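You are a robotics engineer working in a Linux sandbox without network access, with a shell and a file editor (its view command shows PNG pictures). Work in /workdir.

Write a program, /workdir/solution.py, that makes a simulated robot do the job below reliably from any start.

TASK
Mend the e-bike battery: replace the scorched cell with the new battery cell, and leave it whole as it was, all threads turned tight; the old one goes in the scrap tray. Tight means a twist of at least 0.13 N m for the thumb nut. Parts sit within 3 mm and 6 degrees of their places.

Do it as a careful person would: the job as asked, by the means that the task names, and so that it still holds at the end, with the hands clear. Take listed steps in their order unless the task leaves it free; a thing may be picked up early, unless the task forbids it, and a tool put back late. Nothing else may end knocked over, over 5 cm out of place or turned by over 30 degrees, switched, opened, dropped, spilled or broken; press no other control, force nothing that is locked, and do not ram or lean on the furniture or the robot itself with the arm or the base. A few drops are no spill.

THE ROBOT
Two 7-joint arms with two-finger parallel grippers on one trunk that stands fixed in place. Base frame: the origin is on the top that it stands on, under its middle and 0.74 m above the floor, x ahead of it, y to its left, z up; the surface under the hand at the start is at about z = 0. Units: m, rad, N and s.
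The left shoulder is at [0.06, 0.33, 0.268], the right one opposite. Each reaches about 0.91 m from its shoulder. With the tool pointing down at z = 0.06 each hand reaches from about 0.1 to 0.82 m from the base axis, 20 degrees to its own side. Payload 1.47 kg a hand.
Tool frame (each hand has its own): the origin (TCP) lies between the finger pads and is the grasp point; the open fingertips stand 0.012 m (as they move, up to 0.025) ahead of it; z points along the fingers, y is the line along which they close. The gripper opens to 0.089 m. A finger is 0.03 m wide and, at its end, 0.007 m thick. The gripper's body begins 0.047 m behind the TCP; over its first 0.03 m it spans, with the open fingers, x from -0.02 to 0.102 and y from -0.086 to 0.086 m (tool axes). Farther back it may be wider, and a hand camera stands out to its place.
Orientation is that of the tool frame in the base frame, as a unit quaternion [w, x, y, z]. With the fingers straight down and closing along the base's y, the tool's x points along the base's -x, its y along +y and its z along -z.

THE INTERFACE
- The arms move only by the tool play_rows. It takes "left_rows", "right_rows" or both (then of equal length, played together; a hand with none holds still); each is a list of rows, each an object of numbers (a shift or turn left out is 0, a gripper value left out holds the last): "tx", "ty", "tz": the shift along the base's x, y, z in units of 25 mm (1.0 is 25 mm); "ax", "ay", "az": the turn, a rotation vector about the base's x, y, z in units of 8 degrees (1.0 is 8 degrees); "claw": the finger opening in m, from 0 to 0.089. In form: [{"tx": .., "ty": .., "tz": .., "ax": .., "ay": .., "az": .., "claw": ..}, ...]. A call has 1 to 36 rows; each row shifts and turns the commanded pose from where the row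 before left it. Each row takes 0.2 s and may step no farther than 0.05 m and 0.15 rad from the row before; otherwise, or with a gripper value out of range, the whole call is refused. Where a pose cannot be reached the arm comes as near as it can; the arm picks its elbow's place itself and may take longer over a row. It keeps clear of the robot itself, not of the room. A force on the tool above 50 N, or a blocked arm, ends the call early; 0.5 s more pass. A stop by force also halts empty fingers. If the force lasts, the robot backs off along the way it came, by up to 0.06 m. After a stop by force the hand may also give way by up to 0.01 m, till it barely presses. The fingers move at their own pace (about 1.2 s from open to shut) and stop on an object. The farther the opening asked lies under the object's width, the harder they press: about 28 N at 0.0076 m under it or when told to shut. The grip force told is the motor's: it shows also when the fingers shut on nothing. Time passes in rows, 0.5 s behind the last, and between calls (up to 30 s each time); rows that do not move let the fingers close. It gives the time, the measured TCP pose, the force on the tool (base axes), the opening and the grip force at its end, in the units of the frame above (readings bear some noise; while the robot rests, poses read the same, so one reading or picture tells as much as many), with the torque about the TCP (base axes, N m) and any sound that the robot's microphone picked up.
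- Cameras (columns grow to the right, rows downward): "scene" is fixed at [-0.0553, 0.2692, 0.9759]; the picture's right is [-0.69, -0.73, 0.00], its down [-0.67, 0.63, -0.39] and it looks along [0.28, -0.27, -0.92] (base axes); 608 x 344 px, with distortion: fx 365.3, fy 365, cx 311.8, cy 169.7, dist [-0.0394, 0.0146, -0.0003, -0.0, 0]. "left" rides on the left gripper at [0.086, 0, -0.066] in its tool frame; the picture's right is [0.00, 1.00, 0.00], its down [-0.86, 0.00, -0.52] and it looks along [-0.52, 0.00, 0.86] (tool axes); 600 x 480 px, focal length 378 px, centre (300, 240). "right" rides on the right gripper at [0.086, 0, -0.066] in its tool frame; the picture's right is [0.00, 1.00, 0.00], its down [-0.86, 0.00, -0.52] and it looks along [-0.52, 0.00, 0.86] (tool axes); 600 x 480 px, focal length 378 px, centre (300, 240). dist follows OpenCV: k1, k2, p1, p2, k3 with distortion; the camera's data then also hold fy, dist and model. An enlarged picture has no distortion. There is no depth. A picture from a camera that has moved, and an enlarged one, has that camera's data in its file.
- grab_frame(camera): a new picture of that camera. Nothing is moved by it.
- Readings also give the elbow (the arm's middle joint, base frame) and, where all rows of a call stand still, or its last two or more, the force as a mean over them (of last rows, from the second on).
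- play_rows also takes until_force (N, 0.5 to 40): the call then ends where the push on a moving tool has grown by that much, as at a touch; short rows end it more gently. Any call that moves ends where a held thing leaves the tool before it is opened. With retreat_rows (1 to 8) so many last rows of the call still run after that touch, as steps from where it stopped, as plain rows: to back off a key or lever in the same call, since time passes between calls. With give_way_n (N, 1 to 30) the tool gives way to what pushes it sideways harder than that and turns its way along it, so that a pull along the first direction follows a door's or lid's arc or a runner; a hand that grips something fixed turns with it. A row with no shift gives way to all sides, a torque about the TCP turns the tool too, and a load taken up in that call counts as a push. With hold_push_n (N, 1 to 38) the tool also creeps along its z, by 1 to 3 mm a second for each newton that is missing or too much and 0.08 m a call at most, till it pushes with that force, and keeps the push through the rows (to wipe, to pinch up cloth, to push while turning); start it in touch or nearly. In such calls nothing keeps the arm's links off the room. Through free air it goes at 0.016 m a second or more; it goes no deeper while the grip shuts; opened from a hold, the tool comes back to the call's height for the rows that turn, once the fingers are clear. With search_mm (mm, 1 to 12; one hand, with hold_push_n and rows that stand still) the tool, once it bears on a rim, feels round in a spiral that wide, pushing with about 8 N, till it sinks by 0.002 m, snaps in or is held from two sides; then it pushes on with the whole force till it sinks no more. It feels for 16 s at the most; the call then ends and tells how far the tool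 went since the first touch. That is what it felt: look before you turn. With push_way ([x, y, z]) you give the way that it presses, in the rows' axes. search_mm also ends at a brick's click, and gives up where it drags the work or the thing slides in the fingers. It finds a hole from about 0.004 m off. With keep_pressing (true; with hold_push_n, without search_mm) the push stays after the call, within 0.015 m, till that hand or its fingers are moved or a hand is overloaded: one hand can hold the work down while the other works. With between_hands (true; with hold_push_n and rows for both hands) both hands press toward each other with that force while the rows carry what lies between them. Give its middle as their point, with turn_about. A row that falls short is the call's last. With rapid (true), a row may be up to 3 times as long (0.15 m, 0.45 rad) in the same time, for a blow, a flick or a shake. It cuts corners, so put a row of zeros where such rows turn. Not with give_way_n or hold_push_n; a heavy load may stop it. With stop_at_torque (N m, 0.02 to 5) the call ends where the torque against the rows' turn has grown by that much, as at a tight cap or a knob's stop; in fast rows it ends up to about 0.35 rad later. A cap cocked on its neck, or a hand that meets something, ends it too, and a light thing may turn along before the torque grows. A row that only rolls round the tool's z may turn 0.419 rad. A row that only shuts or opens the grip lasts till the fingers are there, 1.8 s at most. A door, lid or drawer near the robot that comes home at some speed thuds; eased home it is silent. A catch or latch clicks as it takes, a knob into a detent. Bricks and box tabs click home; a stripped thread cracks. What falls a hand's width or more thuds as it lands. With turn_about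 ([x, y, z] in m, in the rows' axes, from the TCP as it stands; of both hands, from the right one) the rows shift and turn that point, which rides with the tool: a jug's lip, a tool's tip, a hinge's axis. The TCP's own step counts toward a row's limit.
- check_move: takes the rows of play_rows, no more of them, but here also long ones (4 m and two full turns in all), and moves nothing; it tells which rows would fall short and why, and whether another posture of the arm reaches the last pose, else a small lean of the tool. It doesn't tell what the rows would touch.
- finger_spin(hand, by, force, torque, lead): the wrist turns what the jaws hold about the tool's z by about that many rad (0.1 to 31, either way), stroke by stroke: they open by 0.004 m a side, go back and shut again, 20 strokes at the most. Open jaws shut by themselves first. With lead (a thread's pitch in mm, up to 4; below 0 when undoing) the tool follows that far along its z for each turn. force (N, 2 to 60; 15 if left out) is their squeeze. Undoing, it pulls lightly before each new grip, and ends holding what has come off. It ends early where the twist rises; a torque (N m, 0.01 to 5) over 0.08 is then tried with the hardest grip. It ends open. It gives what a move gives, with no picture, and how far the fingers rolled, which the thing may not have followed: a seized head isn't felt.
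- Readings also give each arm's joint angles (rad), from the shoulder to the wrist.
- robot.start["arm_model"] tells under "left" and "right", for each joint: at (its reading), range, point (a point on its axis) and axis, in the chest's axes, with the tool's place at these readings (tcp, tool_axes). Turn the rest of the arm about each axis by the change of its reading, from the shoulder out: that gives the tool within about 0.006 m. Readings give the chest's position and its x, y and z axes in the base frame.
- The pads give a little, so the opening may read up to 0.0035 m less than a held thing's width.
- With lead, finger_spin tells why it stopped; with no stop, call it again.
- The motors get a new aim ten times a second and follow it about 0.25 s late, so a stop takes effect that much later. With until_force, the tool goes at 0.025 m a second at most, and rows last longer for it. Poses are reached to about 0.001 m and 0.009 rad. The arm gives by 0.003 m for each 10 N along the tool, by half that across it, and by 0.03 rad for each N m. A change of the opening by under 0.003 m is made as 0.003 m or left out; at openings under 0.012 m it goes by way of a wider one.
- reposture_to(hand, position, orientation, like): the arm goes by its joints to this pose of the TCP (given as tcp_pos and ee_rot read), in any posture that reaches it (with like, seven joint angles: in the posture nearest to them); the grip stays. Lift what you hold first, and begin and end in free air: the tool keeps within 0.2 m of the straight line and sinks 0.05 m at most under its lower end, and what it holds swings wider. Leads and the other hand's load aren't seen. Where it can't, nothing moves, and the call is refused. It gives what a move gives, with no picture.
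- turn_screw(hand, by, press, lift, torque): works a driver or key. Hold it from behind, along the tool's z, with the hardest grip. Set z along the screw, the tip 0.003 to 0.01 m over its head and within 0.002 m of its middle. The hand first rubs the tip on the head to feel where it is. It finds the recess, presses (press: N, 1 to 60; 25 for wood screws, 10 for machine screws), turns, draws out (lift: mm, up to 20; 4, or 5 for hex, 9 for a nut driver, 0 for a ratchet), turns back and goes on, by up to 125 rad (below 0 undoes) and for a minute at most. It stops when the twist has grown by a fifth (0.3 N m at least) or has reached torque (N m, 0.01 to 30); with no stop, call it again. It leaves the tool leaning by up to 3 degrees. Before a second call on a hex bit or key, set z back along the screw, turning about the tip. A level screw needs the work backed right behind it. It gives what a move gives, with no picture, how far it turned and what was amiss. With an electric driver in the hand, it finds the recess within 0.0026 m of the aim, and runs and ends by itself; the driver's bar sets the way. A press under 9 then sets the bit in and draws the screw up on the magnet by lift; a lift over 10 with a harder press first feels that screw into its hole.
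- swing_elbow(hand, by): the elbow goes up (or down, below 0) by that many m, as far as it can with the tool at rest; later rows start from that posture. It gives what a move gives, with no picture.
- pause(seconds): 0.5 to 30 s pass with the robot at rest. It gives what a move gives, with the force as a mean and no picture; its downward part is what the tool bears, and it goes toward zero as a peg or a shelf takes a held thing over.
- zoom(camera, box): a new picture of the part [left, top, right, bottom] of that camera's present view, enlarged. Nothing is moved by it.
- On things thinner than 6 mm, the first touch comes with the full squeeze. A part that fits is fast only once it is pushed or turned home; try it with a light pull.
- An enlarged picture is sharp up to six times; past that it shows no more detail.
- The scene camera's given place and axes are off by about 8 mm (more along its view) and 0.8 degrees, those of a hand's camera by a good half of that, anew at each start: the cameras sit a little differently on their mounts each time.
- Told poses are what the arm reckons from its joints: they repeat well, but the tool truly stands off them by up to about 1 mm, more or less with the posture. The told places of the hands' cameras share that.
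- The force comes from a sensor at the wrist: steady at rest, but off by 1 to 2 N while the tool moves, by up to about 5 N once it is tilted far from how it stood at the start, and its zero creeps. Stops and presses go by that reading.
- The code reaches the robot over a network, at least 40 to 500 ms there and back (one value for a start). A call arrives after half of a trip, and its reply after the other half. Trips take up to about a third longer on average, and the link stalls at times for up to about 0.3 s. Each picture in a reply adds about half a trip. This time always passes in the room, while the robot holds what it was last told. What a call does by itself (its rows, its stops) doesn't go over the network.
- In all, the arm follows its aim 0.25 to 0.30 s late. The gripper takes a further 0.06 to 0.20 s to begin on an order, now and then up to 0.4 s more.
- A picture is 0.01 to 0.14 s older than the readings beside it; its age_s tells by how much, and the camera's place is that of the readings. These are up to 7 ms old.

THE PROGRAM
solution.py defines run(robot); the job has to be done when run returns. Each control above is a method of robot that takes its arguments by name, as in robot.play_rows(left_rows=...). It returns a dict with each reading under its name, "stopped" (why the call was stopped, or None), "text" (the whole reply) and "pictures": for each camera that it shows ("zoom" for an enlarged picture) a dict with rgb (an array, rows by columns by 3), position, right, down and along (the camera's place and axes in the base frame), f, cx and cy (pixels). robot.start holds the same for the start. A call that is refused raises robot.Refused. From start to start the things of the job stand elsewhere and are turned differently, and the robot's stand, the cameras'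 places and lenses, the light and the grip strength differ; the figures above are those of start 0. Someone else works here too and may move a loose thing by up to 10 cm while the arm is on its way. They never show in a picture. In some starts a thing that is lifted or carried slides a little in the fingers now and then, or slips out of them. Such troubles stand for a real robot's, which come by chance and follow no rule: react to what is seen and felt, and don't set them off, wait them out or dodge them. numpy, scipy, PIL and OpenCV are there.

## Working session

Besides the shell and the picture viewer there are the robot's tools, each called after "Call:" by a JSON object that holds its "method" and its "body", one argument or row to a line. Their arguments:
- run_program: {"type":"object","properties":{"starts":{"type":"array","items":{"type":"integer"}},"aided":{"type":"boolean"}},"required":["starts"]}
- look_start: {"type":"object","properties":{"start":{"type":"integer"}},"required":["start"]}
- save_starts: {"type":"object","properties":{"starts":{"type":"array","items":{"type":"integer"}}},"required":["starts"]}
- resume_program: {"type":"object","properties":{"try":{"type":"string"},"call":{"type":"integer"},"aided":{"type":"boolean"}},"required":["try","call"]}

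Start 0 reads:
time_s: 0.0
left_tcp_pos: [0.3824, 0.2605, 0.315]
left_ee_rot: [0.0, -0.001, 1.0, 0.0]
left_force: [0.0, 0.0, 0.0]
left_moment: [0.0, 0.0, 0.0]
left_grip_width: 0.0888
left_grip_force: 0.0
left_joint angles: [1.299, -0.791, -0.747, 2.234, -0.504, 1.548, -2.407]
left_elbow: [0.0451, 0.5141, 0.501]
right_tcp_pos: [0.3818, -0.0871, 0.3774]
right_ee_rot: [0.0, -0.001, 1.0, -0.001]
right_force: [0.0, 0.0, 0.0]
right_moment: [0.0, 0.0, 0.0]
right_grip_width: 0.0888
right_grip_force: 0.1
right_joint angles: [0.794, -0.244, -0.124, 1.866, -0.031, 1.518, -2.468]
right_elbow: [0.0509, -0.3491, 0.5649]
chest position: [0.0, -0.0001, 0.2679]
chest axes: [[1.0, 0.0004, 0.0], [-0.0004, 1.0, 0.0], [0.0, 0.0, 1.0]]
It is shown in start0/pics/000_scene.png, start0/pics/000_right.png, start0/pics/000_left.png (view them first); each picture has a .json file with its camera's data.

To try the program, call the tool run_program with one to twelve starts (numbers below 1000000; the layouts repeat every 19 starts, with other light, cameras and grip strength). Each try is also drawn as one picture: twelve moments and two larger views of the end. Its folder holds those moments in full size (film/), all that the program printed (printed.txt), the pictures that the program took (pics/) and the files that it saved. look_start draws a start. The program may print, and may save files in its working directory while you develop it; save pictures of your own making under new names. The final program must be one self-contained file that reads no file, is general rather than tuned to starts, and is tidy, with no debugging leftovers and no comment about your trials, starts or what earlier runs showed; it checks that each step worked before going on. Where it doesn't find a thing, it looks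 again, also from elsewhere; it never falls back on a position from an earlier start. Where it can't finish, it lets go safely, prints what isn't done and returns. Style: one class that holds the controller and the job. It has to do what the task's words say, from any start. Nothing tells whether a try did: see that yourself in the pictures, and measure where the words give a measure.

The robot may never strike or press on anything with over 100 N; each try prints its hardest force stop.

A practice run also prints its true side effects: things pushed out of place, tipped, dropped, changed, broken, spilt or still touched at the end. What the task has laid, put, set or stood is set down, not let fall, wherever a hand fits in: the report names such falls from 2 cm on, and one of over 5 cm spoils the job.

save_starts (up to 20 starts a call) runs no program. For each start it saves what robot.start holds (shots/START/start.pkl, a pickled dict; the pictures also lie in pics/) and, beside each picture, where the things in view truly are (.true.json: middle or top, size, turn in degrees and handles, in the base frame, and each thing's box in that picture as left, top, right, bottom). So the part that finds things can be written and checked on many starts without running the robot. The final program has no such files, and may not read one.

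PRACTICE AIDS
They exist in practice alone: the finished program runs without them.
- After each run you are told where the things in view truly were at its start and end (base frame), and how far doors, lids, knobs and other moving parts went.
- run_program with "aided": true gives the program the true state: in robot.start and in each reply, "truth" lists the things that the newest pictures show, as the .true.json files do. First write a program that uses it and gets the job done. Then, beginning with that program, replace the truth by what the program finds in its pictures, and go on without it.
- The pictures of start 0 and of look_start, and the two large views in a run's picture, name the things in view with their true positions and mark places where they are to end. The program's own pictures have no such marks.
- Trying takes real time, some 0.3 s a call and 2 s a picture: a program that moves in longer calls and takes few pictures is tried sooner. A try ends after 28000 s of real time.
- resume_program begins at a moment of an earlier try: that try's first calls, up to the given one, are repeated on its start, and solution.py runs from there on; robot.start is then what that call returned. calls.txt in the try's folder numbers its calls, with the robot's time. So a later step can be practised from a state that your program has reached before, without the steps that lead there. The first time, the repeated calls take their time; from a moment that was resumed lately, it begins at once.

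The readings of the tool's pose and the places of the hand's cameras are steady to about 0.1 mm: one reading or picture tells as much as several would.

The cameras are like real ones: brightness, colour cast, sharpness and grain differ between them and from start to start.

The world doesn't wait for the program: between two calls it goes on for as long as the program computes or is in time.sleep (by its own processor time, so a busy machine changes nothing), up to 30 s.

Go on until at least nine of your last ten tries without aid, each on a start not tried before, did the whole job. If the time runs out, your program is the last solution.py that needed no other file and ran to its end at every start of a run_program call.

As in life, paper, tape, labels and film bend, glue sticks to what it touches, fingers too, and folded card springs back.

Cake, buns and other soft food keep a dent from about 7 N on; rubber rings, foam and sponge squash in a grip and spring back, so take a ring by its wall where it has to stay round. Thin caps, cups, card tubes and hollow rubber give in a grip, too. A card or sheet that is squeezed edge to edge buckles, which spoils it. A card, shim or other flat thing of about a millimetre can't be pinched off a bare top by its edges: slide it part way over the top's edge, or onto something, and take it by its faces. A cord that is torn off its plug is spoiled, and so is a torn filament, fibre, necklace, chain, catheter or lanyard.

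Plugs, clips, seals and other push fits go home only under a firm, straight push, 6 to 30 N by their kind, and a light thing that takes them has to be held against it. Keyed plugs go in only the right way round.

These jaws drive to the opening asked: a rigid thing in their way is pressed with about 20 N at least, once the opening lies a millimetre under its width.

```bash
cd /workdir; ls -laR . | head -50; cat start0/pics/*.json; nproc; free -g; python3 -c "import cv2, scipy, numpy; print(cv2.__version__, scipy.__version__, numpy.__version__)"; pip list 2>/dev/null
```

```text
.:
total 16
drwxr-xr-x  4 agent agent 4096 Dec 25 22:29 .
drwxr-xr-x 22 root  root  4096 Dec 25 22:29 ..
drwxr-xr-x  2 agent agent 4096 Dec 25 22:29 pics
drwxr-xr-x  3 agent agent 4096 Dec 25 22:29 start0

./pics:
total 8
drwxr-xr-x 2 agent agent 4096 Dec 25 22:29 .
drwxr-xr-x 4 agent agent 4096 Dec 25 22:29 ..

./start0:
total 12
drwxr-xr-x 3 agent agent 4096 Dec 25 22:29 .
drwxr-xr-x 4 agent agent 4096 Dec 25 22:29 ..
drwxr-xr-x 2 agent agent 4096 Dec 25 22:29 pics

./start0/pics:
total 1132
drwxr-xr-x 2 agent agent   4096 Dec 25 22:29 .
drwxr-xr-x 3 agent agent   4096 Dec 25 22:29 ..
-rw-r--r-- 1 agent agent    196 Jan  1  1970 000_left.json
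-rw-r--r-- 1 agent agent 391220 Jan  1  1970 000_left.png
-rw-r--r-- 1 agent agent    197 Jan  1  1970 000_right.json
-rw-r--r-- 1 agent agent 411624 Jan  1  1970 000_right.png
-rw-r--r-- 1 agent agent    275 Jan  1  1970 000_scene.json
-rw-r--r-- 1 agent agent 327911 Jan  1  1970 000_scene.png
{"position": [0.2966, 0.261, 0.3822], "right": [-0.0005, 1.0, -0.0007], "down": [0.8561, 0.0008, 0.5168], "along": [0.5168, -0.0003, -0.8561], "f": 378.0, "cx": 300.0, "cy": 240.0, "age_s": 0.052}{"position": [0.2952, -0.0875, 0.4435], "right": [-0.0013, 1.0, -0.0014], "down": [0.8561, 0.0019, 0.5168], "along": [0.5168, -0.0006, -0.8561], "f": 378.0, "cx": 300.0, "cy": 240.0, "age_s": 0.04}{"position": [-0.0553, 0.2692, 0.9759], "right": [-0.6881, -0.7256, 0.0], "down": [-0.6675, 0.633, -0.3921], "along": [0.2845, -0.2698, -0.9199], "f": 365.3, "cx": 311.8, "cy": 169.7, "fy": 365.0, "dist": [-0.0394, 0.0146, -0.0003, -0.0, 0], "model": "radial", "age_s": 0.05}2
               total        used        free      shared  buff/cache   available
Mem:               3           0           3           0           0           3
Swap:              0           0           0
4.12.0 1.16.1 2.3.5
```

View /workdir/start0/pics/000_scene.png

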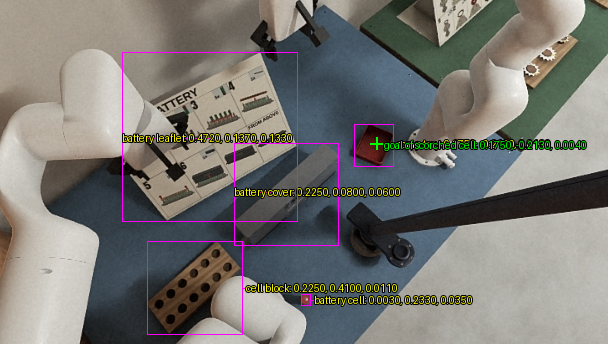

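View /workdir/start0/pics/000_right.png

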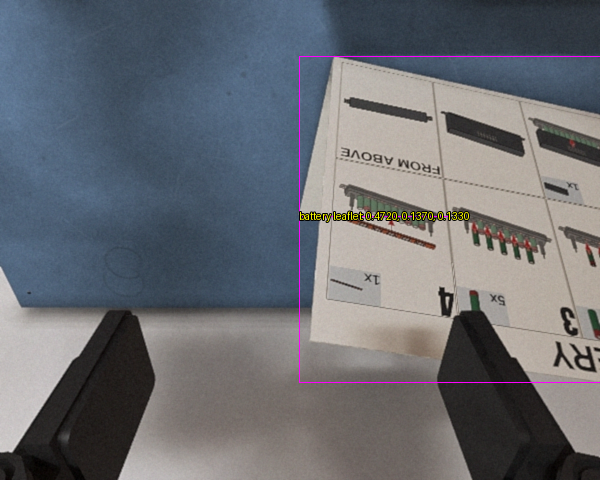

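View /workdir/start0/pics/000_left.png

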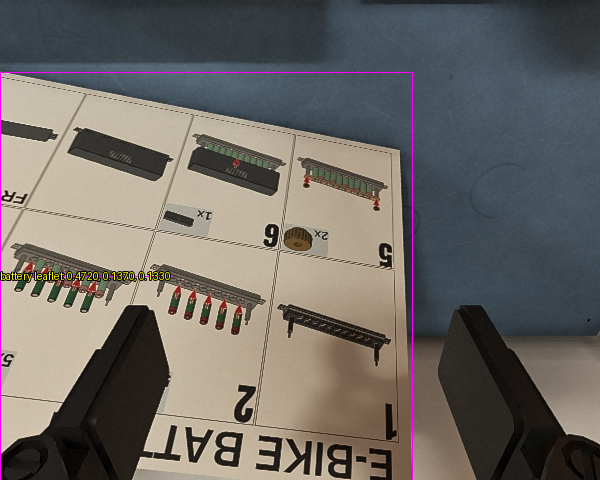

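Call:
{"method": "save_starts", "body": {
  "starts": [0,1,2,3,4,5,6,7,8,9,10,11,12,13,14,15,16,17,18]
}}

```text
shots/0: start.pkl, pics/000_scene.true.json, pics/000_right.true.json, pics/000_left.true.json
shots/1: start.pkl, pics/000_scene.true.json, pics/000_right.true.json, pics/000_left.true.json
shots/2: start.pkl, pics/000_scene.true.json, pics/000_right.true.json, pics/000_left.true.json
shots/3: start.pkl, pics/000_scene.true.json, pics/000_right.true.json, pics/000_left.true.json
shots/4: start.pkl, pics/000_scene.true.json, pics/000_right.true.json, pics/000_left.true.json
shots/5: start.pkl, pics/000_scene.true.json, pics/000_right.true.json, pics/000_left.true.json
shots/6: start.pkl, pics/000_scene.true.json, pics/000_right.true.json, pics/000_left.true.json
shots/7: start.pkl, pics/000_scene.true.json, pics/000_right.true.json, pics/000_left.true.json
shots/8: start.pkl, pics/000_scene.true.json, pics/000_right.true.json, pics/000_left.true.json
shots/9: start.pkl, pics/000_scene.true.json, pics/000_right.true.json, pics/000_left.true.json
shots/10: start.pkl, pics/000_scene.true.json, pics/000_right.true.json, pics/000_left.true.json
shots/11: start.pkl, pics/000_scene.true.json, pics/000_right.true.json, pics/000_left.true.json
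shots/12: start.pkl, pics/000_scene.true.json, pics/000_right.true.json, pics/000_left.true.json
shots/13: start.pkl, pics/000_scene.true.json, pics/000_right.true.json, pics/000_left.true.json
shots/14: start.pkl, pics/000_scene.true.json, pics/000_right.true.json, pics/000_left.true.json
shots/15: start.pkl, pics/000_scene.true.json, pics/000_right.true.json, pics/000_left.true.json
shots/16: start.pkl, pics/000_scene.true.json, pics/000_right.true.json, pics/000_left.true.json
shots/17: start.pkl, pics/000_scene.true.json, pics/000_right.true.json, pics/000_left.true.json
shots/18: start.pkl, pics/000_scene.true.json, pics/000_right.true.json, pics/000_left.true.json
```

Call:
{"method": "look_start", "body": {
  "start": 1
}}

```text
time_s: 0.0
left_tcp_pos: [0.3737, 0.1169, 0.3867]
left_ee_rot: [0.0, 0.0, 1.0, 0.0]
left_force: [0.0, 0.0, 0.0]
left_moment: [0.0, 0.0, 0.0]
left_grip_width: 0.0888
left_grip_force: 0.0
left_joint angles: [0.88, -0.325, -0.225, 1.906, -0.072, 1.553, -2.475]
left_elbow: [0.0398, 0.3721, 0.5622]
right_tcp_pos: [0.3433, -0.1881, 0.3763]
right_ee_rot: [0.0, 0.0, 1.0, 0.0]
right_force: [0.0, 0.0, 0.0]
right_moment: [0.0, 0.0, 0.0]
right_grip_width: 0.0888
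right_grip_force: 0.1
right_joint angles: [1.089, -0.599, -0.421, 2.096, -0.232, 1.602, -2.416]
right_elbow: [0.0211, -0.451, 0.5369]
chest position: [-0.0001, 0.0001, 0.268]
chest axes: [[1.0, 0.0, 0.0], [0.0, 1.0, 0.0], [0.0, 0.0, 1.0]]
pictures: runs/002_start1/pics/000_scene.png, runs/002_start1/pics/000_right.png, runs/002_start1/pics/000_left.png
```

```bash
cd /workdir; cat shots/0/pics/*.true.json; echo; python3 -c "
import pickle
d=pickle.load(open('shots/0/start.pkl','rb'))
for k,v in d.items():
    if k=='pictures':
        for c,p in v.items(): print(c,{a:(b if a!='rgb' else b.shape) for a,b in p.items()})
    else: print(k,':',v)
"; ls -R shots/0 runs
```

```text
{"time_s": 0.0, "things": [{"name": "battery cell", "centre": [0.003, 0.233, 0.035], "size": [0.021, 0.021, 0.07], "yaw": -59.0, "tilt": 0, "foot_top_z": [0.0, 0.07]}, {"name": "battery cover", "centre": [0.225, 0.08, 0.06], "size": [0.316, 0.056, 0.092], "yaw": -90.0, "tilt": 0, "foot_top_z": [0.014, 0.106]}, {"name": "pack scrap", "top": [0.175, -0.213, 0.004], "size": [0.104, 0.079], "yaw": -69.0}, {"name": "battery leaflet", "centre": [0.472, 0.137, 0.133], "size": [0.42, 0.193, 0.265], "yaw": -101.0, "tilt": 0, "foot_top_z": [0.0, 0.265], "box": [0, 72, 412, 480]}, {"name": "cell block", "centre": [0.225, 0.41, 0.011], "size": [0.224, 0.096, 0.022], "yaw": -90.0, "tilt": 0, "foot_top_z": [0.0, 0.022]}, {"name": "scrap tray", "centre": [0.175, -0.213, 0.013], "size": [0.11, 0.085, 0.026], "yaw": -69.0, "tilt": 0, "foot_top_z": [0.0, 0.026]}]}{"time_s": 0.0, "things": [{"name": "battery cell", "centre": [0.003, 0.233, 0.035], "size": [0.021, 0.021, 0.07], "yaw": -59.0, "tilt": 0, "foot_top_z": [0.0, 0.07]}, {"name": "battery cover", "centre": [0.225, 0.08, 0.06], "size": [0.316, 0.056, 0.092],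 "yaw": -90.0, "tilt": 0, "foot_top_z": [0.014, 0.106]}, {"name": "pack scrap", "top": [0.175, -0.213, 0.004], "size": [0.104, 0.079], "yaw": -69.0}, {"name": "battery leaflet", "centre": [0.472, 0.137, 0.133], "size": [0.42, 0.193, 0.265], "yaw": -101.0, "tilt": 0, "foot_top_z": [0.0, 0.265], "box": [299, 56, 600, 382]}, {"name": "cell block", "centre": [0.225, 0.41, 0.011], "size": [0.224, 0.096, 0.022], "yaw": -90.0, "tilt": 0, "foot_top_z": [0.0, 0.022]}, {"name": "scrap tray", "centre": [0.175, -0.213, 0.013], "size": [0.11, 0.085, 0.026], "yaw": -69.0, "tilt": 0, "foot_top_z": [0.0, 0.026]}]}{"time_s": 0.0, "things": [{"name": "battery cell", "centre": [0.003, 0.233, 0.035], "size": [0.021, 0.021, 0.07], "yaw": -59.0, "tilt": 0, "foot_top_z": [0.0, 0.07], "box": [301, 294, 310, 305]}, {"name": "battery cover", "centre": [0.225, 0.08, 0.06], "size": [0.316, 0.056, 0.092], "yaw": -90.0, "tilt": 0, "foot_top_z": [0.014, 0.106], "box": [234, 143, 338, 245]}, {"name": "pack scrap", "top": [0.175, -0.213, 0.004], "size": [0.104, 0.079], "yaw": -69.0}, {"name": "battery leaflet", "centre": [0.472, 0.137, 0.133], "size": [0.42, 0.193, 0.265], "yaw": -101.0, "tilt": 0, "foot_top_z": [0.0, 0.265], "box": [122, 52, 297, 221]}, {"name": "cell block", "centre": [0.225, 0.41, 0.011], "size": [0.224, 0.096, 0.022], "yaw": -90.0, "tilt": 0, "foot_top_z": [0.0, 0.022], "box": [147, 241, 242, 334]}, {"name": "scrap tray", "centre": [0.175, -0.213, 0.013], "size": [0.11, 0.085, 0.026], "yaw": -69.0, "tilt": 0, "foot_top_z": [0.0, 0.026], "box": [354, 124, 393, 166]}]}
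stopped : None
text : time_s: 0.0
left_tcp_pos: [0.3824, 0.2605, 0.315]
left_ee_rot: [0.0, -0.001, 1.0, 0.0]
left_force: [0.0, 0.0, 0.0]
left_moment: [0.0, 0.0, 0.0]
left_grip_width: 0.0888
left_grip_force: 0.0
left_joint angles: [1.299, -0.791, -0.747, 2.234, -0.504, 1.548, -2.407]
left_elbow: [0.0451, 0.5141, 0.501]
right_tcp_pos: [0.3818, -0.0871, 0.3774]
right_ee_rot: [0.0, -0.001, 1.0, -0.001]
right_force: [0.0, 0.0, 0.0]
right_moment: [0.0, 0.0, 0.0]
right_grip_width: 0.0888
right_grip_force: 0.1
right_joint angles: [0.794, -0.244, -0.124, 1.866, -0.031, 1.518, -2.468]
right_elbow: [0.0509, -0.3491, 0.5649]
chest position: [0.0, -0.0001, 0.2679]
chest axes: [[1.0, 0.0004, 0.0], [-0.0004, 1.0, 0.0], [0.0, 0.0, 1.0]]
time_s : 0.0
left_tcp_pos : [0.3824, 0.2605, 0.315]
left_ee_rot : [0.0, -0.001, 1.0, 0.0]
left_force : [0.0, 0.0, 0.0]
left_moment : [0.0, 0.0, 0.0]
left_grip_width : 0.0888
left_grip_force : 0.0
left_joint angles : [1.299, -0.791, -0.747, 2.234, -0.504, 1.548, -2.407]
left_elbow : [0.0451, 0.5141, 0.501]
right_tcp_pos : [0.3818, -0.0871, 0.3774]
right_ee_rot : [0.0, -0.001, 1.0, -0.001]
right_force : [0.0, 0.0, 0.0]
right_moment : [0.0, 0.0, 0.0]
right_grip_width : 0.0888
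right_grip_force : 0.1
right_joint angles : [0.794, -0.244, -0.124, 1.866, -0.031, 1.518, -2.468]
right_elbow : [0.0509, -0.3491, 0.5649]
chest position : [0.0, -0.0001, 0.2679]
chest axes : [[1.0, 0.0004, 0.0], [-0.0004, 1.0, 0.0], [0.0, 0.0, 1.0]]
scene {'position': array([-0.0553,  0.2692,  0.9759]), 'right': array([-0.6881, -0.7256,  0.    ]), 'down': array([-0.6675,  0.633 , -0.3921]), 'along': array([ 0.2845, -0.2698, -0.9199]), 'f': 365.3, 'cx': 311.8, 'cy': 169.7, 'fy': 365.0, 'dist': array([-0.0394,  0.0146, -0.0003, -0.    ,  0.    ]), 'model': 'radial', 'age_s': 0.05, 'rgb': (344, 608, 3)}
right {'position': array([ 0.2952, -0.0875,  0.4435]), 'right': array([-0.0013,  1.    , -0.0014]), 'down': array([0.8561, 0.0019, 0.5168]), 'along': array([ 5.168e-01, -6.000e-04, -8.561e-01]), 'f': 378.0, 'cx': 300.0, 'cy': 240.0, 'age_s': 0.04, 'rgb': (480, 600, 3)}
left {'position': array([0.2966, 0.261 , 0.3822]), 'right': array([-5.e-04,  1.e+00, -7.e-04]), 'down': array([8.561e-01, 8.000e-04, 5.168e-01]), 'along': array([ 5.168e-01, -3.000e-04, -8.561e-01]), 'f': 378.0, 'cx': 300.0, 'cy': 240.0, 'age_s': 0.052, 'rgb': (480, 600, 3)}
arm_model : {'left': {'at': [1.29905, -0.79098, -0.74648, 2.23437, -0.5037, 1.54881, -2.40663], 'range': [[-3.05433, 3.05433], [-2.02458, 2.05949], [-3.05433, 3.05433], [-0.05236, 3.15905], [-3.05433, 3.05433], [-1.65806, 3.10669], [-3.05433, 3.05433]], 'point': [[0.06, 0.33, 0.0], [0.06, 0.33, 0.0], [0.0041, 0.5307, 0.2061], [0.0457, 0.5141, 0.2335], [0.326, 0.3115, 0.2938], [0.326, 0.3115, 0.2938], [0.3824, 0.2605, 0.1968]], 'axis': [[0.0, 0.0, -1.0], [0.9633, 0.2685, 0.0], [0.1909, -0.6849, -0.7032], [0.5789, 0.657, -0.4828], [-0.7421, 0.67, 0.0219], [0.6701, 0.7422, -0.0003], [0.0001, 0.0002, 1.0]], 'slides': [False, False, False, False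, False, False, False], 'tcp': [0.3824, 0.2605, 0.047], 'tool_axes': [[-1.0, -0.0005, 0.0001], [-0.0005, 1.0, -0.0002], [-0.0001, -0.0002, -1.0]]}, 'right': {'at': [0.79378, -0.24365, -0.12444, 1.86558, -0.03054, 1.51896, -2.46824], 'range': [[-3.05433, 3.05433], [-2.02458, 2.05949], [-3.05433, 3.05433], [-0.05236, 3.15905], [-3.05433, 3.05433], [-1.65806, 3.10669], [-3.05433, 3.05433]], 'point': [[0.06, -0.33, 0.0], [0.06, -0.33, 0.0], [0.0104, -0.3804, 0.2844], [0.0505, -0.3489, 0.2969], [0.3223, -0.1346, 0.3562], [0.3223, -0.1346, 0.3562], [0.3816, -0.0872, 0.2591]], 'axis': [[0.0, 0.0, 1.0], [-0.713, 0.7011, 0.0], [-0.1692, -0.172, 0.9705], [-0.6231, 0.7816, 0.0299], [0.7799, 0.6237, -0.0528], [-0.6246, 0.7809, -0.0006], [-0.0004, -0.0011, -1.0]], 'slides': [False, False, False, False, False, False, False], 'tcp': [0.3815, -0.0874, 0.1093], 'tool_axes': [[-1.0, -0.0013, 0.0004], [-0.0013, 1.0, -0.0011], [-0.0004, -0.0011, -1.0]]}}
runs:
002_start1

runs/002_start1:
pics

runs/002_start1/pics:
000_left.json
000_left.png
000_right.json
000_right.png
000_scene.json
000_scene.png

shots/0:
pics
start.pkl

shots/0/pics:
000_left.json
000_left.png
000_left.true.json
000_right.json
000_right.png
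000_right.true.json
000_scene.json
000_scene.png
000_scene.true.json
```

```bash
cd /workdir; python3 -c "
import json
for s in range(19):
    t=json.load(open(f'shots/{s}/pics/000_scene.true.json'))
    print(s, json.load(open(f'shots/{s}/pics/000_scene.json'))['position'])
    for x in (t if isinstance(t,list) else t.get('things',t)):
        print('   ',x)
"
```

```text
0 [-0.0553, 0.2692, 0.9759]
    {'name': 'battery cell', 'centre': [0.003, 0.233, 0.035], 'size': [0.021, 0.021, 0.07], 'yaw': -59.0, 'tilt': 0, 'foot_top_z': [0.0, 0.07], 'box': [301, 294, 310, 305]}
    {'name': 'battery cover', 'centre': [0.225, 0.08, 0.06], 'size': [0.316, 0.056, 0.092], 'yaw': -90.0, 'tilt': 0, 'foot_top_z': [0.014, 0.106], 'box': [234, 143, 338, 245]}
    {'name': 'pack scrap', 'top': [0.175, -0.213, 0.004], 'size': [0.104, 0.079], 'yaw': -69.0}
    {'name': 'battery leaflet', 'centre': [0.472, 0.137, 0.133], 'size': [0.42, 0.193, 0.265], 'yaw': -101.0, 'tilt': 0, 'foot_top_z': [0.0, 0.265], 'box': [122, 52, 297, 221]}
    {'name': 'cell block', 'centre': [0.225, 0.41, 0.011], 'size': [0.224, 0.096, 0.022], 'yaw': -90.0, 'tilt': 0, 'foot_top_z': [0.0, 0.022], 'box': [147, 241, 242, 334]}
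    {'name': 'scrap tray', 'centre': [0.175, -0.213, 0.013], 'size': [0.11, 0.085, 0.026], 'yaw': -69.0, 'tilt': 0, 'foot_top_z': [0.0, 0.026], 'box': [354, 124, 393, 166]}
1 [0.0757, 0.1614, 0.9933]
    {'name': 'battery cell', 'centre': [0.413, 0.312, 0.035], 'size': [0.021, 0.021, 0.07], 'yaw': 170.0, 'tilt': 0, 'foot_top_z': [0.0, 0.07], 'box': [116, 244, 140, 256]}
    {'name': 'battery cover', 'centre': [0.275, 0.03, 0.06], 'size': [0.316, 0.056, 0.092], 'yaw': -90.0, 'tilt': 0, 'foot_top_z': [0.014, 0.106], 'box': [200, 96, 309, 242]}
    {'name': 'pack scrap', 'top': [0.148, -0.179, 0.004], 'size': [0.104, 0.079], 'yaw': -97.0}
    {'name': 'battery leaflet', 'centre': [0.585, 0.021, 0.133], 'size': [0.42, 0.193, 0.265], 'yaw': -100.0, 'tilt': 0, 'foot_top_z': [0.0, 0.265], 'box': [64, -11, 245, 197]}
    {'name': 'scrap tray', 'centre': [0.148, -0.179, 0.013], 'size': [0.11, 0.085, 0.026], 'yaw': -97.0, 'tilt': 0, 'foot_top_z': [0.0, 0.026], 'box': [331, 98, 389, 157]}
2 [-0.1719, 0.105, 1.2752]
    {'name': 'battery cell', 'centre': [0.12, -0.036, 0.035], 'size': [0.021, 0.021, 0.07], 'yaw': -123.0, 'tilt': 0, 'foot_top_z': [0.0, 0.07], 'box': [329, 223, 338, 236]}
    {'name': 'battery cover', 'centre': [0.275, 0.03, 0.06], 'size': [0.316, 0.056, 0.092], 'yaw': -90.0, 'tilt': 0, 'foot_top_z': [0.014, 0.106], 'box': [235, 153, 351, 214]}
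    {'name': 'pack scrap', 'top': [0.164, -0.206, 0.004], 'size': [0.104, 0.079], 'yaw': -72.0}
    {'name': 'battery leaflet', 'centre': [0.512, -0.03, 0.133], 'size': [0.42, 0.193, 0.265], 'yaw': -79.0, 'tilt': 0, 'foot_top_z': [0.0, 0.265], 'box': [218, 24, 363, 172]}
    {'name': 'cell block', 'centre': [0.275, 0.36, 0.011], 'size': [0.224, 0.096, 0.022], 'yaw': -90.0, 'tilt': 0, 'foot_top_z': [0.0, 0.022], 'box': [143, 196, 227, 253]}
    {'name': 'scrap tray', 'centre': [0.164, -0.206, 0.013], 'size': [0.11, 0.085, 0.026], 'yaw': -72.0, 'tilt': 0, 'foot_top_z': [0.0, 0.026], 'box': [361, 177, 408, 221]}
3 [-0.096, 0.0024, 0.7756]
    {'name': 'battery cell', 'centre': [0.136, 0.144, 0.035], 'size': [0.021, 0.021, 0.07], 'yaw': -12.0, 'tilt': 0, 'foot_top_z': [0.0, 0.07], 'box': [257, 195, 269, 211]}
    {'name': 'battery cover', 'centre': [0.275, 0.13, 0.06], 'size': [0.316, 0.056, 0.092], 'yaw': -90.0, 'tilt': 0, 'foot_top_z': [0.014, 0.106], 'box': [208, 131, 333, 170]}
    {'name': 'pack scrap', 'top': [0.337, -0.177, 0.004], 'size': [0.104, 0.079], 'yaw': -66.0}
    {'name': 'battery leaflet', 'centre': [0.462, 0.264, 0.133], 'size': [0.42, 0.193, 0.265], 'yaw': -89.0, 'tilt': 0, 'foot_top_z': [0.0, 0.265], 'box': [136, 20, 308, 133]}
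    {'name': 'cell block', 'centre': [0.275, 0.46, 0.011], 'size': [0.224, 0.096, 0.022], 'yaw': -90.0, 'tilt': 0, 'foot_top_z': [0.0, 0.022], 'box': [176, 139, 204, 172]}
    {'name': 'scrap tray', 'centre': [0.337, -0.177, 0.013], 'size': [0.11, 0.085, 0.026], 'yaw': -66.0, 'tilt': 0, 'foot_top_z': [0.0, 0.026], 'box': [361, 125, 407, 163]}
4 [-0.0126, 0.0027, 1.0287]
    {'name': 'battery cell', 'centre': [0.4, 0.373, 0.035], 'size': [0.021, 0.021, 0.07], 'yaw': 24.0, 'tilt': 0, 'foot_top_z': [0.0, 0.07], 'box': [264, 61, 275, 82]}
    {'name': 'battery cover', 'centre': [0.225, 0.18, 0.06], 'size': [0.316, 0.056, 0.092], 'yaw': -90.0, 'tilt': 0, 'foot_top_z': [0.014, 0.106], 'box': [229, 116, 366, 219]}
    {'name': 'pack scrap', 'top': [0.341, -0.077, 0.004], 'size': [0.104, 0.079], 'yaw': -94.0}
    {'name': 'battery leaflet', 'centre': [0.507, 0.091, 0.133], 'size': [0.42, 0.193, 0.265], 'yaw': -92.0, 'tilt': 0, 'foot_top_z': [0.0, 0.265], 'box': [297, -11, 526, 177]}
    {'name': 'scrap tray', 'centre': [0.341, -0.077, 0.013], 'size': [0.11, 0.085, 0.026], 'yaw': -94.0, 'tilt': 0, 'foot_top_z': [0.0, 0.026], 'box': [390, 163, 449, 218]}
    {'name': 'cell block', 'centre': [0.225, 0.51, 0.011], 'size': [0.224, 0.096, 0.022], 'yaw': -90.0, 'tilt': 0, 'foot_top_z': [0.0, 0.022], 'box': [140, 66, 232, 126]}
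5 [-0.1662, 0.4959, 0.7696]
    {'name': 'battery cell', 'centre': [0.366, 0.053, 0.035], 'size': [0.021, 0.021, 0.07], 'yaw': 165.0, 'tilt': 0, 'foot_top_z': [0.0, 0.07], 'box': [292, 192, 303, 214]}
    {'name': 'battery cover', 'centre': [0.275, 0.18, 0.06], 'size': [0.316, 0.056, 0.092], 'yaw': -90.0, 'tilt': 0, 'foot_top_z': [0.014, 0.106], 'box': [198, 192, 345, 321]}
    {'name': 'pack scrap', 'top': [0.294, -0.145, 0.004], 'size': [0.104, 0.079], 'yaw': -90.0}
    {'name': 'battery leaflet', 'centre': [0.556, 0.299, 0.133], 'size': [0.42, 0.193, 0.265], 'yaw': -71.0, 'tilt': 0, 'foot_top_z': [0.0, 0.265], 'box': [31, 73, 248, 319]}
    {'name': 'cell block', 'centre': [0.275, 0.51, 0.011], 'size': [0.224, 0.096, 0.022], 'yaw': -90.0, 'tilt': 0, 'foot_top_z': [0.0, 0.022], 'box': [125, 317, 187, 350]}
    {'name': 'scrap tray', 'centre': [0.294, -0.145, 0.013], 'size': [0.11, 0.085, 0.026], 'yaw': -90.0, 'tilt': 0, 'foot_top_z': [0.0, 0.026], 'box': [352, 165, 407, 209]}
6 [-0.6255, -0.287, 1.5052]
    {'name': 'battery cell', 'centre': [0.073, 0.436, 0.035], 'size': [0.021, 0.021, 0.07], 'yaw': -61.0, 'tilt': 0, 'foot_top_z': [0.0, 0.07], 'box': [231, 169, 239, 183]}
    {'name': 'battery cover', 'centre': [0.225, 0.18, 0.06], 'size': [0.316, 0.056, 0.092], 'yaw': -90.0, 'tilt': 0, 'foot_top_z': [0.014, 0.106], 'box': [274, 146, 353, 200]}
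    {'name': 'pack scrap', 'top': [0.165, -0.137, 0.004], 'size': [0.104, 0.079], 'yaw': -108.0}
    {'name': 'battery leaflet', 'centre': [0.509, 0.139, 0.133], 'size': [0.42, 0.193, 0.265], 'yaw': -107.0, 'tilt': 0, 'foot_top_z': [0.0, 0.265], 'box': [311, 56, 413, 178]}
    {'name': 'cell block', 'centre': [0.225, 0.51, 0.011], 'size': [0.224, 0.096, 0.022], 'yaw': -90.0, 'tilt': 0, 'foot_top_z': [0.0, 0.022], 'box': [213, 125, 240, 152]}
    {'name': 'scrap tray', 'centre': [0.165, -0.137, 0.013], 'size': [0.11, 0.085, 0.026], 'yaw': -108.0, 'tilt': 0, 'foot_top_z': [0.0, 0.026], 'box': [361, 209, 397, 244]}
7 [-0.0384, 0.015, 1.0159]
    {'name': 'battery cell', 'centre': [0.066, 0.16, 0.035], 'size': [0.021, 0.021, 0.07], 'yaw': 60.0, 'tilt': 0, 'foot_top_z': [0.0, 0.07], 'box': [262, 192, 272, 202]}
    {'name': 'battery cover', 'centre': [0.175, 0.13, 0.06], 'size': [0.316, 0.056, 0.092], 'yaw': -90.0, 'tilt': 0, 'foot_top_z': [0.014, 0.106], 'box': [227, 134, 345, 187]}
    {'name': 'pack scrap', 'top': [0.142, -0.151, 0.004], 'size': [0.104, 0.079], 'yaw': -112.0}
    {'name': 'battery leaflet', 'centre': [0.405, 0.244, 0.133], 'size': [0.42, 0.193, 0.265], 'yaw': -73.0, 'tilt': 0, 'foot_top_z': [0.0, 0.265], 'box': [172, 15, 344, 121]}
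    {'name': 'cell block', 'centre': [0.175, 0.46, 0.011], 'size': [0.224, 0.096, 0.022], 'yaw': -90.0, 'tilt': 0, 'foot_top_z': [0.0, 0.022], 'box': [141, 116, 222, 165]}
8 [-0.0125, 0.1617, 0.9819]
    {'name': 'battery cell', 'centre': [0.442, 0.303, 0.035], 'size': [0.021, 0.021, 0.07], 'yaw': 10.0, 'tilt': 0, 'foot_top_z': [0.0, 0.07], 'box': [143, 176, 161, 191]}
    {'name': 'battery cover', 'centre': [0.275, 0.08, 0.06], 'size': [0.316, 0.056, 0.092], 'yaw': -90.0, 'tilt': 0, 'foot_top_z': [0.014, 0.106], 'box': [197, 134, 323, 234]}
    {'name': 'pack scrap', 'top': [0.257, -0.247, 0.004], 'size': [0.104, 0.079], 'yaw': -81.0}
    {'name': 'battery leaflet', 'centre': [0.483, 0.001, 0.133], 'size': [0.42, 0.193, 0.265], 'yaw': -92.0, 'tilt': 0, 'foot_top_z': [0.0, 0.265], 'box': [155, 16, 331, 182]}
    {'name': 'scrap tray', 'centre': [0.257, -0.247, 0.013], 'size': [0.11, 0.085, 0.026], 'yaw': -81.0, 'tilt': 0, 'foot_top_z': [0.0, 0.026], 'box': [347, 102, 397, 150]}
9 [-0.238, 0.0795, 1.3118]
    {'name': 'battery cell', 'centre': [0.149, 0.305, 0.035], 'size': [0.021, 0.021, 0.07], 'yaw': 153.0, 'tilt': 0, 'foot_top_z': [0.0, 0.07], 'box': [228, 207, 239, 220]}
    {'name': 'battery cover', 'centre': [0.275, 0.13, 0.06], 'size': [0.316, 0.056, 0.092], 'yaw': -90.0, 'tilt': 0, 'foot_top_z': [0.014, 0.106], 'box': [234, 146, 345, 184]}
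    {'name': 'pack scrap', 'top': [0.143, -0.111, 0.004], 'size': [0.104, 0.079], 'yaw': -57.0}
    {'name': 'cell block', 'centre': [0.275, 0.46, 0.011], 'size': [0.224, 0.096, 0.022], 'yaw': -90.0, 'tilt': 0, 'foot_top_z': [0.0, 0.022], 'box': [145, 162, 220, 200]}
    {'name': 'battery leaflet', 'centre': [0.485, 0.001, 0.133], 'size': [0.42, 0.193, 0.265], 'yaw': -70.0, 'tilt': 0, 'foot_top_z': [0.0, 0.265], 'box': [248, 20, 398, 152]}
10 [0.0141, 0.0452, 0.9789]
    {'name': 'battery cell', 'centre': [0.211, 0.025, 0.035], 'size': [0.021, 0.021, 0.07], 'yaw': 41.0, 'tilt': 0, 'foot_top_z': [0.0, 0.07], 'box': [305, 154, 315, 169]}
    {'name': 'battery cover', 'centre': [0.275, 0.03, 0.06], 'size': [0.316, 0.056, 0.092], 'yaw': -90.0, 'tilt': 0, 'foot_top_z': [0.014, 0.106], 'box': [229, 103, 377, 160]}
    {'name': 'pack scrap', 'top': [0.146, -0.098, 0.004], 'size': [0.104, 0.079], 'yaw': 10.0}
    {'name': 'battery leaflet', 'centre': [0.495, -0.024, 0.133], 'size': [0.42, 0.193, 0.265], 'yaw': -91.0, 'tilt': 0, 'foot_top_z': [0.0, 0.265], 'box': [201, -11, 408, 99]}
    {'name': 'cell block', 'centre': [0.275, 0.36, 0.011], 'size': [0.224, 0.096, 0.022], 'yaw': -90.0, 'tilt': 0, 'foot_top_z': [0.0, 0.022], 'box': [116, 133, 216, 190]}
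    {'name': 'scrap tray', 'centre': [0.146, -0.098, 0.013], 'size': [0.11, 0.085, 0.026], 'yaw': 10.0, 'tilt': 0, 'foot_top_z': [0.0, 0.026], 'box': [343, 154, 393, 209]}
11 [-0.0601, -0.1568, 1.0321]
    {'name': 'battery cell', 'centre': [0.032, 0.243, 0.035], 'size': [0.021, 0.021, 0.07], 'yaw': 152.0, 'tilt': 0, 'foot_top_z': [0.0, 0.07], 'box': [259, 176, 267, 187]}
    {'name': 'battery cover', 'centre': [0.175, 0.13, 0.06], 'size': [0.316, 0.056, 0.092], 'yaw': -90.0, 'tilt': 0, 'foot_top_z': [0.014, 0.106], 'box': [277, 140, 343, 214]}
    {'name': 'pack scrap', 'top': [0.105, -0.154, 0.004], 'size': [0.104, 0.079], 'yaw': -126.0}
    {'name': 'battery leaflet', 'centre': [0.441, 0.09, 0.133], 'size': [0.42, 0.193, 0.265], 'yaw': -84.0, 'tilt': 0, 'foot_top_z': [0.0, 0.265], 'box': [312, 73, 433, 198]}
    {'name': 'cell block', 'centre': [0.175, 0.46, 0.011], 'size': [0.224, 0.096, 0.022], 'yaw': -90.0, 'tilt': 0, 'foot_top_z': [0.0, 0.022], 'box': [261, 130, 285, 152]}
12 [-0.0506, -0.0406, 1.0479]
    {'name': 'battery cell', 'centre': [0.026, 0.244, 0.035], 'size': [0.021, 0.021, 0.07], 'yaw': 63.0, 'tilt': 0, 'foot_top_z': [0.0, 0.07], 'box': [253, 190, 262, 199]}
    {'name': 'battery cover', 'centre': [0.225, 0.13, 0.06], 'size': [0.316, 0.056, 0.092], 'yaw': -90.0, 'tilt': 0, 'foot_top_z': [0.014, 0.106], 'box': [273, 130, 360, 195]}
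    {'name': 'pack scrap', 'top': [0.147, -0.187, 0.004], 'size': [0.104, 0.079], 'yaw': -54.0}
    {'name': 'battery leaflet', 'centre': [0.508, 0.011, 0.133], 'size': [0.42, 0.193, 0.265], 'yaw': -101.0, 'tilt': 0, 'foot_top_z': [0.0, 0.265], 'box': [324, 38, 458, 176]}
    {'name': 'cell block', 'centre': [0.225, 0.46, 0.011], 'size': [0.224, 0.096, 0.022], 'yaw': -90.0, 'tilt': 0, 'foot_top_z': [0.0, 0.022], 'box': [215, 100, 274, 142]}
13 [-0.0052, -0.0589, 0.9526]
    {'name': 'battery cover', 'centre': [0.225, 0.18, 0.06], 'size': [0.316, 0.056, 0.092], 'yaw': -90.0, 'tilt': 0, 'foot_top_z': [0.014, 0.106], 'box': [275, 136, 356, 217]}
    {'name': 'pack scrap', 'top': [0.209, -0.077, 0.004], 'size': [0.104, 0.079], 'yaw': -110.0}
    {'name': 'battery leaflet', 'centre': [0.484, 0.25, 0.133], 'size': [0.42, 0.193, 0.265], 'yaw': -82.0, 'tilt': 0, 'foot_top_z': [0.0, 0.265], 'box': [290, 38, 402, 173]}
    {'name': 'scrap tray', 'centre': [0.209, -0.077, 0.013], 'size': [0.11, 0.085, 0.026], 'yaw': -110.0, 'tilt': 0, 'foot_top_z': [0.0, 0.026], 'box': [347, 216, 386, 257]}
    {'name': 'cell block', 'centre': [0.225, 0.51, 0.011], 'size': [0.224, 0.096, 0.022], 'yaw': -90.0, 'tilt': 0, 'foot_top_z': [0.0, 0.022], 'box': [225, 98, 282, 143]}
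14 [0.128, 0.0801, 0.9593]
    {'name': 'battery cell', 'centre': [0.154, 0.226, 0.035], 'size': [0.021, 0.021, 0.07], 'yaw': -45.0, 'tilt': 0, 'foot_top_z': [0.0, 0.07], 'box': [246, 239, 261, 249]}
    {'name': 'battery cover', 'centre': [0.275, 0.03, 0.06], 'size': [0.316, 0.056, 0.092], 'yaw': -90.0, 'tilt': 0, 'foot_top_z': [0.014, 0.106], 'box': [234, 106, 379, 198]}
    {'name': 'pack scrap', 'top': [0.376, 0.003, 0.004], 'size': [0.104, 0.079], 'yaw': 89.0}
    {'name': 'battery leaflet', 'centre': [0.581, -0.081, 0.133], 'size': [0.42, 0.193, 0.265], 'yaw': -100.0, 'tilt': 0, 'foot_top_z': [0.0, 0.265], 'box': [175, -11, 386, 88]}
    {'name': 'scrap tray', 'centre': [0.376, 0.003, 0.013], 'size': [0.11, 0.085, 0.026], 'yaw': 89.0, 'tilt': 0, 'foot_top_z': [0.0, 0.026], 'box': [271, 88, 327, 139]}
    {'name': 'cell block', 'centre': [0.275, 0.36, 0.011], 'size': [0.224, 0.096, 0.022], 'yaw': -90.0, 'tilt': 0, 'foot_top_z': [0.0, 0.022], 'box': [125, 181, 233, 264]}
15 [-0.0081, 0.1012, 0.9581]
    {'name': 'battery cell', 'centre': [0.33, 0.149, 0.035], 'size': [0.021, 0.021, 0.07], 'yaw': 93.0, 'tilt': 0, 'foot_top_z': [0.0, 0.07], 'box': [206, 196, 221, 209]}
    {'name': 'battery cover', 'centre': [0.225, 0.08, 0.06], 'size': [0.316, 0.056, 0.092], 'yaw': -90.0, 'tilt': 0, 'foot_top_z': [0.014, 0.106], 'box': [196, 162, 308, 263]}
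    {'name': 'pack scrap', 'top': [0.199, -0.169, 0.004], 'size': [0.104, 0.079], 'yaw': -90.0}
    {'name': 'battery leaflet', 'centre': [0.495, 0.021, 0.133], 'size': [0.42, 0.193, 0.265], 'yaw': -78.0, 'tilt': 0, 'foot_top_z': [0.0, 0.265], 'box': [134, 28, 288, 212]}
    {'name': 'cell block', 'centre': [0.225, 0.41, 0.011], 'size': [0.224, 0.096, 0.022], 'yaw': -90.0, 'tilt': 0, 'foot_top_z': [0.0, 0.022], 'box': [109, 256, 206, 348]}
16 [-0.0133, -0.2263, 0.9359]
    {'name': 'battery cell', 'centre': [0.178, 0.048, 0.035], 'size': [0.021, 0.021, 0.07], 'yaw': 148.0, 'tilt': 0, 'foot_top_z': [0.0, 0.07], 'box': [279, 161, 287, 176]}
    {'name': 'battery cover', 'centre': [0.275, 0.03, 0.06], 'size': [0.316, 0.056, 0.092], 'yaw': -90.0, 'tilt': 0, 'foot_top_z': [0.014, 0.106], 'box': [262, 104, 357, 189]}
    {'name': 'pack scrap', 'top': [0.157, -0.16, 0.004], 'size': [0.104, 0.079], 'yaw': -65.0}
    {'name': 'battery leaflet', 'centre': [0.52, 0.039, 0.133], 'size': [0.42, 0.193, 0.265], 'yaw': -75.0, 'tilt': 0, 'foot_top_z': [0.0, 0.265], 'box': [285, 21, 412, 148]}
    {'name': 'scrap tray', 'centre': [0.157, -0.16, 0.013], 'size': [0.11, 0.085, 0.026], 'yaw': -65.0, 'tilt': 0, 'foot_top_z': [0.0, 0.026], 'box': [310, 201, 353, 238]}
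    {'name': 'cell block', 'centre': [0.275, 0.36, 0.011], 'size': [0.224, 0.096, 0.022], 'yaw': -90.0, 'tilt': 0, 'foot_top_z': [0.0, 0.022], 'box': [200, 66, 268, 124]}
17 [-0.0967, -0.0153, 0.7765]
    {'name': 'battery cell', 'centre': [0.188, 0.028, 0.035], 'size': [0.021, 0.021, 0.07], 'yaw': 70.0, 'tilt': 0, 'foot_top_z': [0.0, 0.07], 'box': [269, 189, 281, 205]}
    {'name': 'battery cover', 'centre': [0.275, 0.03, 0.06], 'size': [0.316, 0.056, 0.092], 'yaw': -90.0, 'tilt': 0, 'foot_top_z': [0.014, 0.106], 'box': [202, 135, 326, 192]}
    {'name': 'pack scrap', 'top': [0.159, -0.239, 0.004], 'size': [0.104, 0.079], 'yaw': -96.0}
    {'name': 'battery leaflet', 'centre': [0.583, -0.027, 0.133], 'size': [0.42, 0.193, 0.265], 'yaw': -100.0, 'tilt': 0, 'foot_top_z': [0.0, 0.265], 'box': [188, 2, 336, 115]}
    {'name': 'scrap tray', 'centre': [0.159, -0.239, 0.013], 'size': [0.11, 0.085, 0.026], 'yaw': -96.0, 'tilt': 0, 'foot_top_z': [0.0, 0.026], 'box': [350, 170, 397, 204]}
18 [-0.0435, -0.1433, 1.0063]
    {'name': 'battery cell', 'centre': [0.232, 0.197, 0.035], 'size': [0.021, 0.021, 0.07], 'yaw': 17.0, 'tilt': 0, 'foot_top_z': [0.0, 0.07], 'box': [234, 139, 246, 155]}
    {'name': 'battery cover', 'centre': [0.175, 0.03, 0.06], 'size': [0.316, 0.056, 0.092], 'yaw': -90.0, 'tilt': 0, 'foot_top_z': [0.014, 0.106], 'box': [222, 149, 350, 234]}
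    {'name': 'pack scrap', 'top': [0.299, -0.229, 0.004], 'size': [0.104, 0.079], 'yaw': -51.0}
    {'name': 'scrap tray', 'centre': [0.299, -0.229, 0.013], 'size': [0.11, 0.085, 0.026], 'yaw': -51.0, 'tilt': 0, 'foot_top_z': [0.0, 0.026], 'box': [374, 181, 424, 221]}
    {'name': 'battery leaflet', 'centre': [0.505, 0.107, 0.133], 'size': [0.42, 0.193, 0.265], 'yaw': -93.0, 'tilt': 0, 'foot_top_z': [0.0, 0.265], 'box': [239, -11, 416, 149]}
```

```bash
cd /workdir; mkdir -p tmp; python3 -c "
import cv2, numpy as np
ims=[cv2.imread(f'shots/{s}/pics/000_scene.png') for s in range(19)]
print([i.shape for i in ims])
ims=[cv2.resize(i,(608,344)) for i in ims]+[np.zeros((344,608,3),np.uint8)]*5
for k in range(2):
    g=np.vstack([np.hstack(ims[k*12+r*3:k*12+r*3+3]) for r in range(4 if k==0 else 3)])
    cv2.imwrite(f'tmp/scenes{k}.png',g)
"
```

```text
[(344, 608, 3), (344, 608, 3), (344, 608, 3), (344, 608, 3), (344, 608, 3), (344, 608, 3), (344, 608, 3), (344, 608, 3), (344, 608, 3), (344, 608, 3), (344, 608, 3), (344, 608, 3), (344, 608, 3), (344, 608, 3), (344, 608, 3), (344, 608, 3), (344, 608, 3), (344, 608, 3), (344, 608, 3)]
```

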